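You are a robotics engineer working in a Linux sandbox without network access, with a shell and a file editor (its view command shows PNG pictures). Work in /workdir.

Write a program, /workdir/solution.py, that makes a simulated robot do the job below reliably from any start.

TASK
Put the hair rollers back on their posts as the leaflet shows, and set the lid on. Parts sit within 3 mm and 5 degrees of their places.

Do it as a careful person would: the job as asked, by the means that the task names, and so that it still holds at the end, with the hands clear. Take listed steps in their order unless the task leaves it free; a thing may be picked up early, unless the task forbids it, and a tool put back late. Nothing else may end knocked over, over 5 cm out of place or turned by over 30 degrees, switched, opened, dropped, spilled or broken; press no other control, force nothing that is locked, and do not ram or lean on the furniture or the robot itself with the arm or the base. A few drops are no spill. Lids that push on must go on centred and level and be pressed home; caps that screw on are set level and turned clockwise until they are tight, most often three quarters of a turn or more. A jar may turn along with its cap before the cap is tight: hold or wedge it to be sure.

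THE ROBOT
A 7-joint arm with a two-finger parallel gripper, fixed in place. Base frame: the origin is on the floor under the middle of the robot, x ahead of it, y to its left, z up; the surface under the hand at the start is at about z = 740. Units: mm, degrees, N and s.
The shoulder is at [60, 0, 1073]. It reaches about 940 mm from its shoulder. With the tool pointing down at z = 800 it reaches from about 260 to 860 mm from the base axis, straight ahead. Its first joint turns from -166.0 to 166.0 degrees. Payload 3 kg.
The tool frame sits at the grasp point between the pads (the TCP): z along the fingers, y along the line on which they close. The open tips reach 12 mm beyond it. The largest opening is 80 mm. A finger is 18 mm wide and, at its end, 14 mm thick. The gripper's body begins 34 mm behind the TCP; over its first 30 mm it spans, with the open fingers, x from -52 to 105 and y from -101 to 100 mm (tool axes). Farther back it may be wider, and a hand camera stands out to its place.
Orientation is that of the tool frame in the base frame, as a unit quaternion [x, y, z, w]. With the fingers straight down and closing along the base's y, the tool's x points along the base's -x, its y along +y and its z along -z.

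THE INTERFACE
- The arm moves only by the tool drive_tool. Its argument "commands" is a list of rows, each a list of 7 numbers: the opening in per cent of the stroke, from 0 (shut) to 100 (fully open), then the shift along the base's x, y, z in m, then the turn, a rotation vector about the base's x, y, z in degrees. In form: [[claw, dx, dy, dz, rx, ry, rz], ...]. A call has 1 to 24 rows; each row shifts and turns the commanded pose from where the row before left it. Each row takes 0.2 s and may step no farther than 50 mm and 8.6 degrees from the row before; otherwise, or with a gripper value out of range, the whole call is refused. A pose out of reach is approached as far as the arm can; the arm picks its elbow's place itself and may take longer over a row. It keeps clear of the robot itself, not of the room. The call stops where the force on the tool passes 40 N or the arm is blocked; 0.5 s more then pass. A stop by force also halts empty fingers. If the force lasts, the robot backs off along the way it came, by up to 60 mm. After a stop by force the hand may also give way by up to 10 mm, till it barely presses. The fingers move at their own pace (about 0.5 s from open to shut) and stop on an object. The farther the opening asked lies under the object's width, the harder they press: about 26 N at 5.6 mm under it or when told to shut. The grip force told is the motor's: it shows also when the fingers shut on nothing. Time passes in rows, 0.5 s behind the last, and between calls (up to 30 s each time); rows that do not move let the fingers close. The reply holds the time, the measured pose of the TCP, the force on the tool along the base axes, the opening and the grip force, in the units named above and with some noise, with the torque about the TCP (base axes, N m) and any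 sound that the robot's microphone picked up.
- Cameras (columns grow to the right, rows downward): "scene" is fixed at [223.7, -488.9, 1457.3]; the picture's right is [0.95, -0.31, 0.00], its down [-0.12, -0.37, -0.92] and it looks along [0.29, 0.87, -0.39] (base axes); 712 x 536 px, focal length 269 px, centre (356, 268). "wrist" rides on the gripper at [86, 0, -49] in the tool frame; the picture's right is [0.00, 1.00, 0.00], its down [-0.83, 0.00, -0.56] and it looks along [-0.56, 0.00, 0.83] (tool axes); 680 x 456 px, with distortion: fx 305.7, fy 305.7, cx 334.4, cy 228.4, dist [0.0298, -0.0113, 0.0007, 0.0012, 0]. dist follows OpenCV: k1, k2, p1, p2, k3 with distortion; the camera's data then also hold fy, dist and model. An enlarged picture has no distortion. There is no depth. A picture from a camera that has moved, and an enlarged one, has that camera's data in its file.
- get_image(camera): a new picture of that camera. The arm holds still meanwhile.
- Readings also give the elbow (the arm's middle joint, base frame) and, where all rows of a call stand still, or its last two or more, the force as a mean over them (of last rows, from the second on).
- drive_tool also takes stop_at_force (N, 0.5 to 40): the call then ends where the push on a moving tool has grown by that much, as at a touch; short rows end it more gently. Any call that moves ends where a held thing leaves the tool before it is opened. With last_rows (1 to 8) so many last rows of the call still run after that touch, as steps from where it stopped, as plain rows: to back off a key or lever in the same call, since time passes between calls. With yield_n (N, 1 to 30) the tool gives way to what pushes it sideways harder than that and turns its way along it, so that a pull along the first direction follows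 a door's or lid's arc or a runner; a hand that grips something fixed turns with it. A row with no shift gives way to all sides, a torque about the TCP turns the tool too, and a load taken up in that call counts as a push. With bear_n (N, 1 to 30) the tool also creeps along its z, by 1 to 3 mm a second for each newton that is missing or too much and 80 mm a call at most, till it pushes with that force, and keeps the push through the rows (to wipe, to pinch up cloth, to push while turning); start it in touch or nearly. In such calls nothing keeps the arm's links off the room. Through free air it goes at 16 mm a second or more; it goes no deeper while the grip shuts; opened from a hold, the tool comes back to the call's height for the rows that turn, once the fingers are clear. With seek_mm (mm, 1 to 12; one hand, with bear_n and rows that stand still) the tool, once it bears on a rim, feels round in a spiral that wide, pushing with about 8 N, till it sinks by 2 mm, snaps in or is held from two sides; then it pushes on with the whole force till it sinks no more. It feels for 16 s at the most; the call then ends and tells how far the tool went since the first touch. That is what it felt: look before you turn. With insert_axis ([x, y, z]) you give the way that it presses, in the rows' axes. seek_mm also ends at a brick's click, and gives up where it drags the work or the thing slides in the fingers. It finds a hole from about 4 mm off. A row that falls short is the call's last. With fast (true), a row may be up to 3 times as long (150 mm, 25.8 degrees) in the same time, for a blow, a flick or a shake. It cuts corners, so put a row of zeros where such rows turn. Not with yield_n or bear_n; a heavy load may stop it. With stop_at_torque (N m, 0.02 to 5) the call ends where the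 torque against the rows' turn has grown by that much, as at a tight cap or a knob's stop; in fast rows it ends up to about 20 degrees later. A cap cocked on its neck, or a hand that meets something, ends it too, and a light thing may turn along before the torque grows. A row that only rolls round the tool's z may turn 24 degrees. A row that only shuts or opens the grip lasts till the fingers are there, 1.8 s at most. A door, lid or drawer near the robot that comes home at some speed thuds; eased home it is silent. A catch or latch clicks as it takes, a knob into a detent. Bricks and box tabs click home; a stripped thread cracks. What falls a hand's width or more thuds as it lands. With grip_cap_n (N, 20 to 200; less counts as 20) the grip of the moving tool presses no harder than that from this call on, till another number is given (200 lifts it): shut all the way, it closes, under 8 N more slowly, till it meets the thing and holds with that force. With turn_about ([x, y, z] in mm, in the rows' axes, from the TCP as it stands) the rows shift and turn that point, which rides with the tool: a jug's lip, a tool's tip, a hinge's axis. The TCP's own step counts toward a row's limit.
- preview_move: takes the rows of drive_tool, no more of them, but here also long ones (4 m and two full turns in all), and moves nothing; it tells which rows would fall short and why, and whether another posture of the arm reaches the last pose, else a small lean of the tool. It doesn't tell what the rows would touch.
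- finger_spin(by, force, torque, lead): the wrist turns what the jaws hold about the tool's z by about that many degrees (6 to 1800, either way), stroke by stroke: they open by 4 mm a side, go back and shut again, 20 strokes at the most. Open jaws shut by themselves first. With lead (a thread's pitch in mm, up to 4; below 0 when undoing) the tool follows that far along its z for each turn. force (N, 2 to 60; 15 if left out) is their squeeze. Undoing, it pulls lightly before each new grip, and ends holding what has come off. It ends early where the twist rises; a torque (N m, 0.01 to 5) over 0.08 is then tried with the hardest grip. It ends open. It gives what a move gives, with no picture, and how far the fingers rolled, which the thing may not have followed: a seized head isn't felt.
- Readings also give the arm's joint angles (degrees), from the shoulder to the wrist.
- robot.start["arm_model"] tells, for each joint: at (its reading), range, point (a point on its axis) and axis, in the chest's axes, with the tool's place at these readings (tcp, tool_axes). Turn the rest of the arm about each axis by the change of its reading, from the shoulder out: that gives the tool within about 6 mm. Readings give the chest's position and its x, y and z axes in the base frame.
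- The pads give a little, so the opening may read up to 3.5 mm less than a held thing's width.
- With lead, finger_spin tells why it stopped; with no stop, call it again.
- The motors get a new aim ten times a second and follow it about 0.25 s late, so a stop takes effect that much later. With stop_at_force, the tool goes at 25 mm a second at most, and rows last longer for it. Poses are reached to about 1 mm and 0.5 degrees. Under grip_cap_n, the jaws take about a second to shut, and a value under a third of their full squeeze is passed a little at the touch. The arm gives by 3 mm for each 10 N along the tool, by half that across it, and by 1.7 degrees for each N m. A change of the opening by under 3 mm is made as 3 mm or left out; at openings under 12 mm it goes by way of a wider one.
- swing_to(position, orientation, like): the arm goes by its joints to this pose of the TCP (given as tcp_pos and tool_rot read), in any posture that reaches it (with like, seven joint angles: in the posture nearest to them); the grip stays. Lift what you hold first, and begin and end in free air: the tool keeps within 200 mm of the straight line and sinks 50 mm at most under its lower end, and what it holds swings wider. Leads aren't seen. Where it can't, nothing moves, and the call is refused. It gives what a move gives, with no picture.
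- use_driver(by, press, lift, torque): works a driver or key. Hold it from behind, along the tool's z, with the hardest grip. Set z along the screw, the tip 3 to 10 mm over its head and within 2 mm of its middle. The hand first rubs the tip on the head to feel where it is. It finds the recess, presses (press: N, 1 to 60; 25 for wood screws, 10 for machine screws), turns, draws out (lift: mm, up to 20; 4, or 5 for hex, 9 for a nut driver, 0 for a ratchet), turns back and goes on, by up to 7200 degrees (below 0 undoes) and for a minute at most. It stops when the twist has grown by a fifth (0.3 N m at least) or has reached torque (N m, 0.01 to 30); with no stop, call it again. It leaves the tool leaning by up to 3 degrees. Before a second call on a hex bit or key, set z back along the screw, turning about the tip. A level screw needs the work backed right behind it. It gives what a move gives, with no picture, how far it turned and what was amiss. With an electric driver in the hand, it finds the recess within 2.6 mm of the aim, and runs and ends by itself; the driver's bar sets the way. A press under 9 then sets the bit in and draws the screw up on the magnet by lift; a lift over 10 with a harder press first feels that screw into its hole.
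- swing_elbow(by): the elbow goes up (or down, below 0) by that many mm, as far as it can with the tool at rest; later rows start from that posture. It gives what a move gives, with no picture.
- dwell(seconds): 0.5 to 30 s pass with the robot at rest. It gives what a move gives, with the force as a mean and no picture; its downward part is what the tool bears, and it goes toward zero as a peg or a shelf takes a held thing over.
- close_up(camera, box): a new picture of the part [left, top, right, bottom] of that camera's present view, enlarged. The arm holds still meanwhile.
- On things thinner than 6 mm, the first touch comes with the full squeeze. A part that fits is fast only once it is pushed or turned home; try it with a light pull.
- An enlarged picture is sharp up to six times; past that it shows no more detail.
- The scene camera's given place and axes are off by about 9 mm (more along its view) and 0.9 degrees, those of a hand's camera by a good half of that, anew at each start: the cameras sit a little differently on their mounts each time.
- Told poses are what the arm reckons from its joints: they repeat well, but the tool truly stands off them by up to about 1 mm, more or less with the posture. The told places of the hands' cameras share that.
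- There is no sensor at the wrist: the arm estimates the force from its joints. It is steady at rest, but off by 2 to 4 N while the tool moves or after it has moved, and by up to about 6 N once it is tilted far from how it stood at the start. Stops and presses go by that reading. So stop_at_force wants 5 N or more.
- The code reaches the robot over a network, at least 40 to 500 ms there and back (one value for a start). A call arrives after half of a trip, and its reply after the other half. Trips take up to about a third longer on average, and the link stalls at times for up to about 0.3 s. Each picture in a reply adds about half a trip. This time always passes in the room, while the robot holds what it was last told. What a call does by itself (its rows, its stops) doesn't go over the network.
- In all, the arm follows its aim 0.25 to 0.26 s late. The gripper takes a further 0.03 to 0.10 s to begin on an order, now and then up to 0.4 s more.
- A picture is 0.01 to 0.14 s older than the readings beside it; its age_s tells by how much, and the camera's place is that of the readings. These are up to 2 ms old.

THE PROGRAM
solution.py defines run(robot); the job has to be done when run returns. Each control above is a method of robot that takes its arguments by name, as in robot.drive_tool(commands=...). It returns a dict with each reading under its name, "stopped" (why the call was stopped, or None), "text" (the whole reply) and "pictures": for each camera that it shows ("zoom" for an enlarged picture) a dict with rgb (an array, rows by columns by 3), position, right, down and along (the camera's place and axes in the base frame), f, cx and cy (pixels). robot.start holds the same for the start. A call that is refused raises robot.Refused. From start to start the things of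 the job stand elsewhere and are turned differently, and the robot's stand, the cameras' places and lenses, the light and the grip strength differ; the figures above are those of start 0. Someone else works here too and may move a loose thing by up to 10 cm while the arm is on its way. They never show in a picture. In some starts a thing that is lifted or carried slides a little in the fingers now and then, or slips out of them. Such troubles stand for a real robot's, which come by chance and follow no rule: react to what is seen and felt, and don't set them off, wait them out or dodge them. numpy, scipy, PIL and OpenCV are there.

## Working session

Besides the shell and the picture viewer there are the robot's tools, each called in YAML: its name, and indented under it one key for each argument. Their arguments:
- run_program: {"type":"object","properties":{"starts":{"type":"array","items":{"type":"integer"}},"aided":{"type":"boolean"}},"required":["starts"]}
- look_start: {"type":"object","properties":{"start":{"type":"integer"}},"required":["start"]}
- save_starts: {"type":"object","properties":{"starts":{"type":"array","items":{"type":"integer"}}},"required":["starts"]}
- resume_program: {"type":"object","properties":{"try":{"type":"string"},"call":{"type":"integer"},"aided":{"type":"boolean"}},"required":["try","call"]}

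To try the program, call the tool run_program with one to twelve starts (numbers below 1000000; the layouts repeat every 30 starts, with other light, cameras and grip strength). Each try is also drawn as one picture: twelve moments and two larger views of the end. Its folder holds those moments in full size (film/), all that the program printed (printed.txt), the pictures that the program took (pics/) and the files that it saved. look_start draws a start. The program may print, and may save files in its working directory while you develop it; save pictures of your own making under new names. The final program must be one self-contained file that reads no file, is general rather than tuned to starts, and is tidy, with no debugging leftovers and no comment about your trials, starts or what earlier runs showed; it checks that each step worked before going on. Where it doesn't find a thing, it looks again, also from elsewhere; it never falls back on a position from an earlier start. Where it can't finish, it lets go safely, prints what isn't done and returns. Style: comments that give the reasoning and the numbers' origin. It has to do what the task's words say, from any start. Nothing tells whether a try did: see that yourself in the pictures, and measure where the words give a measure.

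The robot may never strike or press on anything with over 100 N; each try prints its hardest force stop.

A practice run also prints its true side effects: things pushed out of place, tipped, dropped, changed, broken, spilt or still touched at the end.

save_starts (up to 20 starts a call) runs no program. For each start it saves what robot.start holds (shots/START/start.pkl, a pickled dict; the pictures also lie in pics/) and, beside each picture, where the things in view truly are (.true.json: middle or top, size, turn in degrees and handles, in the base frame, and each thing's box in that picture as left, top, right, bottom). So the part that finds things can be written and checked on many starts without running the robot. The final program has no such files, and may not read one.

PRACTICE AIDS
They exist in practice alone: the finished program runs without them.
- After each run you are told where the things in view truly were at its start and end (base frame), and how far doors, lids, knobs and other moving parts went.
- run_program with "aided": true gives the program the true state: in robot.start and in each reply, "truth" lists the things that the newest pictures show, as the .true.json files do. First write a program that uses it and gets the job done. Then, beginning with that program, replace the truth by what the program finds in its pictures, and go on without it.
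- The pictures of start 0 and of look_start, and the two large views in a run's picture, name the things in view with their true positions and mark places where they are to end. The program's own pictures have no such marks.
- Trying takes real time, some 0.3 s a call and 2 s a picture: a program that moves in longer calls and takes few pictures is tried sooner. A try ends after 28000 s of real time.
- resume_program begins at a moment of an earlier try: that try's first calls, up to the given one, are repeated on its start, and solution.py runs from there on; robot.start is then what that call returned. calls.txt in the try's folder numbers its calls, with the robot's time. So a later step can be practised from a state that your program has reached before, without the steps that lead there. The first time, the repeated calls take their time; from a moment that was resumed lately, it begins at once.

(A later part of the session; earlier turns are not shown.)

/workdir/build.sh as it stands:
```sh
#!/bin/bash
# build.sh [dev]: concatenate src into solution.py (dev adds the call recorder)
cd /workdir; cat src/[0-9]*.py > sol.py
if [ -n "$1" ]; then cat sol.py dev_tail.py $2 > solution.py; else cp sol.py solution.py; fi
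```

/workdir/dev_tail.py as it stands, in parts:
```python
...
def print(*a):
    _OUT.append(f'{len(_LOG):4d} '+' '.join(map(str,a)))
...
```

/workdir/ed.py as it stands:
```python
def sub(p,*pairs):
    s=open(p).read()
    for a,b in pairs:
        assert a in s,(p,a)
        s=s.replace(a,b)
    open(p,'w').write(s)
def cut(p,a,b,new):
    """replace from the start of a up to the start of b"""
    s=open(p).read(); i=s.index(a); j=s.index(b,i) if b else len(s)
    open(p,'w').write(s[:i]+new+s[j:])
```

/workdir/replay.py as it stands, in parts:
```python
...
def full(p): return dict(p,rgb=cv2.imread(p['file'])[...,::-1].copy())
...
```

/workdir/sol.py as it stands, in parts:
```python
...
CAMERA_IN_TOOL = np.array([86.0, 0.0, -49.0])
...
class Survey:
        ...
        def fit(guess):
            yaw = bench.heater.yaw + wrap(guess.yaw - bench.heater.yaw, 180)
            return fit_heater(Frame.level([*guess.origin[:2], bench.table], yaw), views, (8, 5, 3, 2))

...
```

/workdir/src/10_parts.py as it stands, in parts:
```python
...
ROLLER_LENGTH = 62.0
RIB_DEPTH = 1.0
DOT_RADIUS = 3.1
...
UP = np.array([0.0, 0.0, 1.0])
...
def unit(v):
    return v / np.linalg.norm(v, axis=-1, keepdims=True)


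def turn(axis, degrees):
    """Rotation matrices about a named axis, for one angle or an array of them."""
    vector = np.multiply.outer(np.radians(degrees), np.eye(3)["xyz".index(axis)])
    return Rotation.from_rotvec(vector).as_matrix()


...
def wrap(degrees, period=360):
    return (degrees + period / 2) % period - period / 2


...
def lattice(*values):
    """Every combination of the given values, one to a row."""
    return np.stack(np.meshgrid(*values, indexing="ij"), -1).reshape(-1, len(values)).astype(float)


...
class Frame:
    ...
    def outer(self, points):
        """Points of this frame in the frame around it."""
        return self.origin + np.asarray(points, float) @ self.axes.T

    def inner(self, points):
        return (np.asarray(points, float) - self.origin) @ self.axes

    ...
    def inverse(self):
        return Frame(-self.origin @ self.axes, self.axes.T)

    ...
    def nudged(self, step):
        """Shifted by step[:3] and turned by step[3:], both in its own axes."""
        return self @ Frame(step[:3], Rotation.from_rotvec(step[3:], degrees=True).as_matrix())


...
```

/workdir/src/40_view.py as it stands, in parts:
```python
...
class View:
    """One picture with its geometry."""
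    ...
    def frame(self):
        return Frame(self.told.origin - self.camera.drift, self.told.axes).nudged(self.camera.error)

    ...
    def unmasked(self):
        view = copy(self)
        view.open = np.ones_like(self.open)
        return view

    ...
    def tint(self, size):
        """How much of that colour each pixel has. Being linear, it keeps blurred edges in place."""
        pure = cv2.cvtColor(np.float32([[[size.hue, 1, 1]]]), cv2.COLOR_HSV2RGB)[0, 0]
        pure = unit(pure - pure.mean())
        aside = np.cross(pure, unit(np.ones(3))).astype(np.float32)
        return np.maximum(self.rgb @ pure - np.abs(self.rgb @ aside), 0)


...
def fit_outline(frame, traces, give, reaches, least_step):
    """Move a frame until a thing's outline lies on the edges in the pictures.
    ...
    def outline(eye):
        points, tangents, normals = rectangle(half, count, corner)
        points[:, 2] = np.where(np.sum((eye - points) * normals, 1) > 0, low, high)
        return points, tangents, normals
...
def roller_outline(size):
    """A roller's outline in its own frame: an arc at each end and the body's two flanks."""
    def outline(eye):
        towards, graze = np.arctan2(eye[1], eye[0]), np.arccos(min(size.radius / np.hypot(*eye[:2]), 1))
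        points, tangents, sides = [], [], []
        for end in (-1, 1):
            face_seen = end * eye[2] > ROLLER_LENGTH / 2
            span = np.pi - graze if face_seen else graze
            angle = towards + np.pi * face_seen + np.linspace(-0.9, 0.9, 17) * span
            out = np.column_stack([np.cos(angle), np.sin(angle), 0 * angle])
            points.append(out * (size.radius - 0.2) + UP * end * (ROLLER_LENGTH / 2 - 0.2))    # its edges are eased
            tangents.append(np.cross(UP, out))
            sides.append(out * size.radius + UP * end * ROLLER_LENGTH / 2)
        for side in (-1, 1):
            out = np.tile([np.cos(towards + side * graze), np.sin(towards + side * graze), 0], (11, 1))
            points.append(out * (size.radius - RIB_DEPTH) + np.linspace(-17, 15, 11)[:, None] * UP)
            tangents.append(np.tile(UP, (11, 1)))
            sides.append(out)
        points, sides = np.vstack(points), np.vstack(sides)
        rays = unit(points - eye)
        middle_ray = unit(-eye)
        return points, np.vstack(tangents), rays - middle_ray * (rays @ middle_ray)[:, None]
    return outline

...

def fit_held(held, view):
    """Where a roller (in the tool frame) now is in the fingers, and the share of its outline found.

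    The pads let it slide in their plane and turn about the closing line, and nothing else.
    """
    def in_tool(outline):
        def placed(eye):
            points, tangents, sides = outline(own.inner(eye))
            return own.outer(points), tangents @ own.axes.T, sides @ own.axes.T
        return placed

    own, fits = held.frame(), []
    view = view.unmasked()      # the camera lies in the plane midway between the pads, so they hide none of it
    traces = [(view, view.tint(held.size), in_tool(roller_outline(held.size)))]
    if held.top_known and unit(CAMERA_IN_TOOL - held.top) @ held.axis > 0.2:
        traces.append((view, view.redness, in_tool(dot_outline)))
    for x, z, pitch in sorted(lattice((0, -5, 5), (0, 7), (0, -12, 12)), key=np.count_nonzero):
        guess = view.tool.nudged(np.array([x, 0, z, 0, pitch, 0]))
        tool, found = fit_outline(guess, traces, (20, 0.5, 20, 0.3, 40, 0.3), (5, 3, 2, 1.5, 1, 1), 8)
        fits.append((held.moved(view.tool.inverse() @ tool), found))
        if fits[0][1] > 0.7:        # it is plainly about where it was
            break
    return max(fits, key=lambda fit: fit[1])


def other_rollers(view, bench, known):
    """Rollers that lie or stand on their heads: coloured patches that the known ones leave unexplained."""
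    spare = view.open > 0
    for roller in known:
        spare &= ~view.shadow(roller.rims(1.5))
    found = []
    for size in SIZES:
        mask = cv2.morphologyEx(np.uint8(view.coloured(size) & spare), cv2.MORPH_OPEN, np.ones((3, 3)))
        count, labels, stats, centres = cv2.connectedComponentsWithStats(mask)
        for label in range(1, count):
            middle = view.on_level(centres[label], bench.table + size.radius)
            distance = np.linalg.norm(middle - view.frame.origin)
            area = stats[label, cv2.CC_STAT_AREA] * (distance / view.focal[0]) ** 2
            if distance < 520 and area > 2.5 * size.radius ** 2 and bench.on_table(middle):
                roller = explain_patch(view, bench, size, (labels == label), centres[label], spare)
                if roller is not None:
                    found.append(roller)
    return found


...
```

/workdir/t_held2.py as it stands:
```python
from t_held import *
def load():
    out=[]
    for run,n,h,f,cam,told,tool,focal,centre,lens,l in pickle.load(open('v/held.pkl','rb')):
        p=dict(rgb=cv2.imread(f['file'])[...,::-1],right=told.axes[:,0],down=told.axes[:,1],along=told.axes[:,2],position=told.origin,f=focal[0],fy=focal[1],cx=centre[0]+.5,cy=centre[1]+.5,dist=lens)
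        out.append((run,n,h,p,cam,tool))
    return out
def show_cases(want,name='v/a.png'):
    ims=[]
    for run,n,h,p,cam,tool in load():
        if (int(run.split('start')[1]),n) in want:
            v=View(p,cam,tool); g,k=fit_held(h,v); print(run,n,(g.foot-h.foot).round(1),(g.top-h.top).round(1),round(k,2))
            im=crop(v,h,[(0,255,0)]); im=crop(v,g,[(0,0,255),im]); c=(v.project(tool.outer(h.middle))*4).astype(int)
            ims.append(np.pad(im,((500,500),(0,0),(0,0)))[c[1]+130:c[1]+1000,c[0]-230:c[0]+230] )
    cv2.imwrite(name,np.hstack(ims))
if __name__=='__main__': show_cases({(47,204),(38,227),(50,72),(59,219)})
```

```bash
cd /workdir; cat > /tmp/e7.py <<'EOF'
from ed import *
sub('src/40_view.py',('''        points, sides = np.vstack(points), np.vstack(sides)
        rays = unit(points - eye)
        middle_ray = unit(-eye)
        return points, np.vstack(tangents), rays - middle_ray * (rays @ middle_ray)[:, None]
''','''        points, tangents = np.vstack(points), np.vstack(tangents)
        rays, middle_ray = unit(points - eye), unit(-eye)
        # Seen from near the axis, the nearer end hides the thinner flanks.
        to_end = np.abs(np.sign(eye[2]) * (ROLLER_LENGTH / 2 - CAP_LENGTH) - points[:, 2])
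        passing = to_end * np.hypot(rays[:, 0], rays[:, 1]) / np.maximum(np.abs(rays[:, 2]), 1e-6)
        shown = (np.abs(tangents[:, 2]) < 0.5) | (np.hypot(passing, size.radius - RIB_DEPTH) > size.radius)
        return points[shown], tangents[shown], (rays - middle_ray * (rays @ middle_ray)[:, None])[shown]
'''),
('''        points, tangents, sides = [], [], []
        for end in (-1, 1):''','''        points, tangents = [], []
        for end in (-1, 1):'''),
('''            sides.append(out * size.radius + UP * end * ROLLER_LENGTH / 2)
''',''),('''            tangents.append(np.tile(UP, (11, 1)))
            sides.append(out)
''','''            tangents.append(np.tile(UP, (11, 1)))
'''))
sub('src/10_parts.py',('RIB_DEPTH = 1.0','CAP_LENGTH, RIB_DEPTH = 10.0, 1.0'))
cut('src/40_view.py','def fit_held(','def other_rollers(','''def fit_held(held, view):
    """Where a roller (in the tool frame) now is in the fingers, and the share of its outline found.

    One picture shows only the direction in which each end lies. That is enough for the two ways
    in which a roller gives between the pads: it swings about them, and it slides along its axis.
    """
    def in_grip(outline):
        def placed(eye):
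            points, tangents, sides = outline(own.inner(eye))
            return own.outer(points), tangents @ own.axes.T, sides @ own.axes.T
        return placed

    endways = abs(held.axis[1]) > 0.7
    grip = Frame(np.zeros(3), turn("y", 0 if endways else np.degrees(np.arctan2(held.axis[0], held.axis[2]))))
    own, fits = grip.inverse() @ held.frame(), []
    view = view.unmasked()      # the camera lies in the plane midway between the pads, so they hide none of it
    traces = [(view, view.tint(held.size), in_grip(roller_outline(held.size)))]
    if held.top_known and unit(CAMERA_IN_TOOL - held.top) @ held.axis > 0.2:
        traces.append((view, view.redness, in_grip(dot_outline)))
    give = (20 if endways else 0.3, 0.3, 20, 0.05, 40, 0.05)
    for slide, swing in sorted(lattice((0, -6, 6), (0, -10, 10, -22, 22)), key=np.count_nonzero):
        guess = (view.tool @ grip).nudged(np.array([0, 0, slide, 0, swing, 0]))
        moved, found = fit_outline(guess, traces, give, (4, 3, 2, 1.5, 1, 1), 4)
        fits.append((held.moved(view.tool.inverse() @ moved @ grip.inverse()), found))
        if fits[0][1] > 0.7:        # it is plainly about where it was
            break
    return max(fits, key=lambda fit: fit[1])


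''')
EOF
python3 /tmp/e7.py; ./build.sh dev; cat > t_held3.py <<'EOF'
from t_held2 import *
S=[]
for run,n,h,p,cam,tool in load():
    v=View(p,cam,tool); g,k=fit_held(h,v); sw=wrap(np.degrees(np.arctan2(g.axis[0],g.axis[2])-np.arctan2(h.axis[0],h.axis[2]))); sl=(g.middle-h.middle)@h.axis
    pit=round(np.degrees(np.arctan2(h.axis[0],-h.axis[2])))
    if abs(sw)>1.5 or abs(sl)>1.5 or k<.6: print(run[9:],n,h.size.name[0],'pitch',pit,'swing %.1f slide %.1f found %.2f'%(sw,sl,k))
    else: S.append((sw,sl,k))
print(len(S),np.mean(S,0),np.std(S,0))
EOF
python3 t_held3.py
```

```text
38 53 l pitch 0 swing 1.7 slide 0.1 found 0.81
38 66 l pitch -20 swing 1.7 slide -2.1 found 0.75
38 115 m pitch -10 swing 2.9 slide 0.2 found 0.90
38 129 m pitch -110 swing 0.6 slide -3.9 found 0.97
38 159 m pitch 0 swing 2.4 slide 0.1 found 0.86
38 312 s pitch 0 swing 2.0 slide -0.7 found 0.78
45 257 s pitch 90 swing -1.5 slide -1.0 found 0.67
45 309 s pitch 180 swing -140.1 slide -0.0 found 0.91
45 324 s pitch -45 swing -1.8 slide -0.4 found 1.00
47 133 m pitch -20 swing 5.7 slide 0.7 found 0.95
47 147 m pitch 180 swing -130.3 slide -0.1 found 1.00
47 177 m pitch 0 swing 2.0 slide 0.1 found 0.93
48 102 m pitch 0 swing 1.9 slide -0.0 found 0.92
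48 116 m pitch 0 swing 1.7 slide 0.3 found 0.89
48 145 m pitch 180 swing -32.5 slide -0.1 found 1.00
48 232 s pitch -20 swing -2.6 slide -2.0 found 0.88
48 263 s pitch -49 swing -2.6 slide -0.8 found 1.00
50 72 l pitch 46 swing 0.9 slide 1.7 found 0.79
50 125 l pitch 0 swing 1.8 slide 0.4 found 0.78
50 152 m pitch 0 swing 2.2 slide 0.6 found 0.89
50 168 m pitch 0 swing 1.8 slide 0.7 found 0.83
50 181 m pitch -90 swing 5.1 slide -1.6 found 0.68
50 195 m pitch -45 swing 1.6 slide -0.2 found 0.84
50 209 m pitch 0 swing 1.9 slide 0.5 found 0.86
59 126 m pitch 0 swing -10.7 slide 0.1 found 1.00
59 282 s pitch -90 swing 8.4 slide -1.9 found 0.67
59 300 s pitch -45 swing -2.4 slide -0.2 found 1.00
88 [ 0.41428952 -0.19100011  0.86049737] [0.62620089 0.35321553 0.08625148]
```

```bash
cd /workdir; cat > t_tmp.py <<'EOF'
from t_held2 import *
show_cases({(47,133),(38,66),(59,282),(50,181)})
im=cv2.imread('v/a.png'); cv2.imwrite('v/a.png',cv2.resize(im,None,fx=.8,fy=.8,interpolation=cv2.INTER_AREA))
EOF
python3 t_tmp.py
```

```text
019_start38 66 [ 0.4 -0.   2.1] [-1.3 -0.   2.7] 0.75
019_start47 133 [ 3.1 -0.  -2. ] [-2.6 -0.   0.3] 0.95
019_start50 181 [ 1.4 -0.  -3.3] [ 1.7 -0.   2.2] 0.68
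019_start59 282 [ 1.6 -0.  -4.1] [ 2.2 -0.   5. ] 0.67
```

View /workdir/v/a.png

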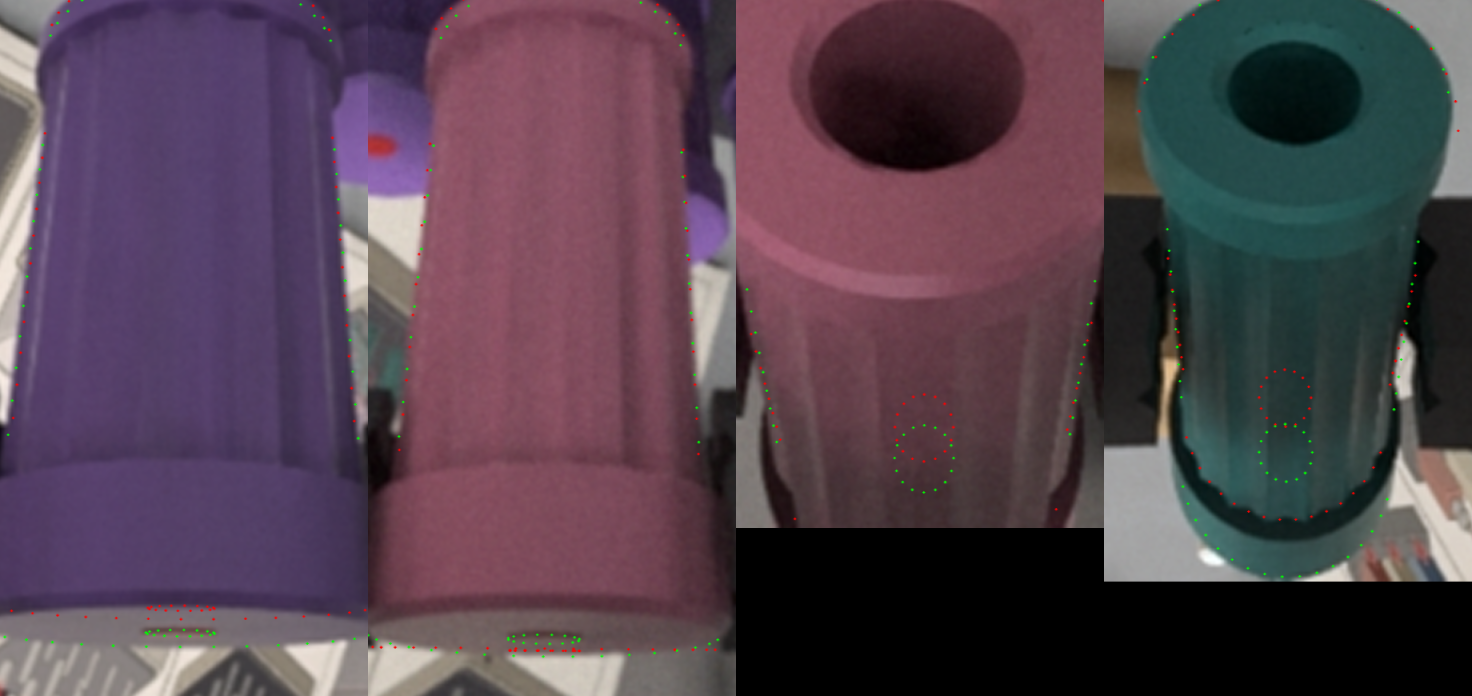

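```bash
cd /workdir; cat > /tmp/e8.py <<'EOF'
from ed import *
sub('src/40_view.py',('''            face_seen = end * eye[2] > ROLLER_LENGTH / 2
''','''            face_seen = end * unit(eye - UP * end * ROLLER_LENGTH / 2)[2] > 0.18    # a grazed face mirrors grey
'''),
('''    traces = [(view, view.tint(held.size), in_grip(roller_outline(held.size)))]''','''    purity = 100 * view.tint(held.size) / (view.grey + 15)      # blind to the hand's own shadow
    traces = [(view, purity, in_grip(roller_outline(held.size)))]'''))
cut('src/40_view.py','''    for slide, swing in sorted(''','def other_rollers(','''    _, unmoved = fit_outline(view.tool @ grip, traces, np.full(6, 1e-3), (2,), 6)
    fits = [(held, unmoved + 0.1)]      # it has seldom moved, so a move has to fit clearly better
    for slide, swing in lattice((0, -6, 6), (0, -10, 10, -22, 22)) if unmoved < 0.9 else ():
        guess = (view.tool @ grip).nudged(np.array([0, 0, slide, 0, swing, 0]))
        moved, found = fit_outline(guess, traces, give, (4, 3, 2, 1.5, 1.5, 2), 6)
        fits.append((held.moved(view.tool.inverse() @ moved @ grip.inverse()), found))
    return max(fits, key=lambda fit: fit[1])


''')
sub('src/40_view.py',('own, fits = grip.inverse() @ held.frame(), []','own = grip.inverse() @ held.frame()'))
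EOF
python3 /tmp/e8.py; ./build.sh dev; sed -i 's/if abs(sw)>1.5 or abs(sl)>1.5 or k<.6/if g is not h or k<.75/' t_held3.py; python3 t_held3.py
```

```text
38 115 m pitch -10 swing 2.7 slide 0.1 found 0.92
38 129 m pitch -110 swing -1.4 slide -4.4 found 0.71
38 144 m pitch -45 swing 1.3 slide -1.2 found 1.00
38 159 m pitch 0 swing 2.0 slide 0.5 found 0.96
38 214 m pitch 0 swing 2.1 slide 0.2 found 0.97
38 390 s pitch 0 swing 1.5 slide -0.6 found 1.00
45 118 m pitch 20 swing 0.2 slide 1.5 found 0.99
45 309 s pitch 180 swing -171.0 slide -0.0 found 0.95
47 100 m pitch 0 swing 1.6 slide 0.1 found 1.00
47 113 m pitch -10 swing -0.3 slide 0.4 found 0.99
47 133 m pitch -20 swing 3.4 slide -1.0 found 1.00
47 177 m pitch 0 swing 1.8 slide -0.0 found 0.99
48 102 m pitch 0 swing 2.4 slide -0.0 found 1.00
48 116 m pitch 0 swing 2.5 slide 0.3 found 1.00
48 175 m pitch 0 swing 3.5 slide -0.5 found 0.99
50 72 l pitch 46 swing 0.4 slide 2.8 found 0.96
50 152 m pitch 0 swing 2.9 slide 0.6 found 1.00
50 168 m pitch 0 swing 2.9 slide 0.7 found 0.93
50 181 m pitch -90 swing -11.1 slide 1.7 found 0.65
50 209 m pitch 0 swing 3.5 slide 0.2 found 0.97
59 79 m pitch 0 swing 1.7 slide -0.3 found 1.00
59 92 m pitch 0 swing 1.8 slide -0.1 found 1.00
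59 109 m pitch -10 swing 0.4 slide -0.2 found 0.99
59 156 m pitch 0 swing 1.8 slide 0.0 found 1.00
59 282 s pitch -90 swing 0.0 slide 0.0 found 0.71
90 [0.         0.         1.00907057] [0.         0.         0.07598913]
```

```bash
cd /workdir; wc -l src/*.py; ls runs | tail -5
```

```text
  173 src/10_parts.py
  244 src/30_plan.py
  296 src/35_grasp.py
  628 src/40_view.py
  113 src/60_arm.py
  226 src/80_survey.py
  327 src/85_job.py
 2007 total
019_start45
019_start47
019_start48
019_start50
019_start59
```

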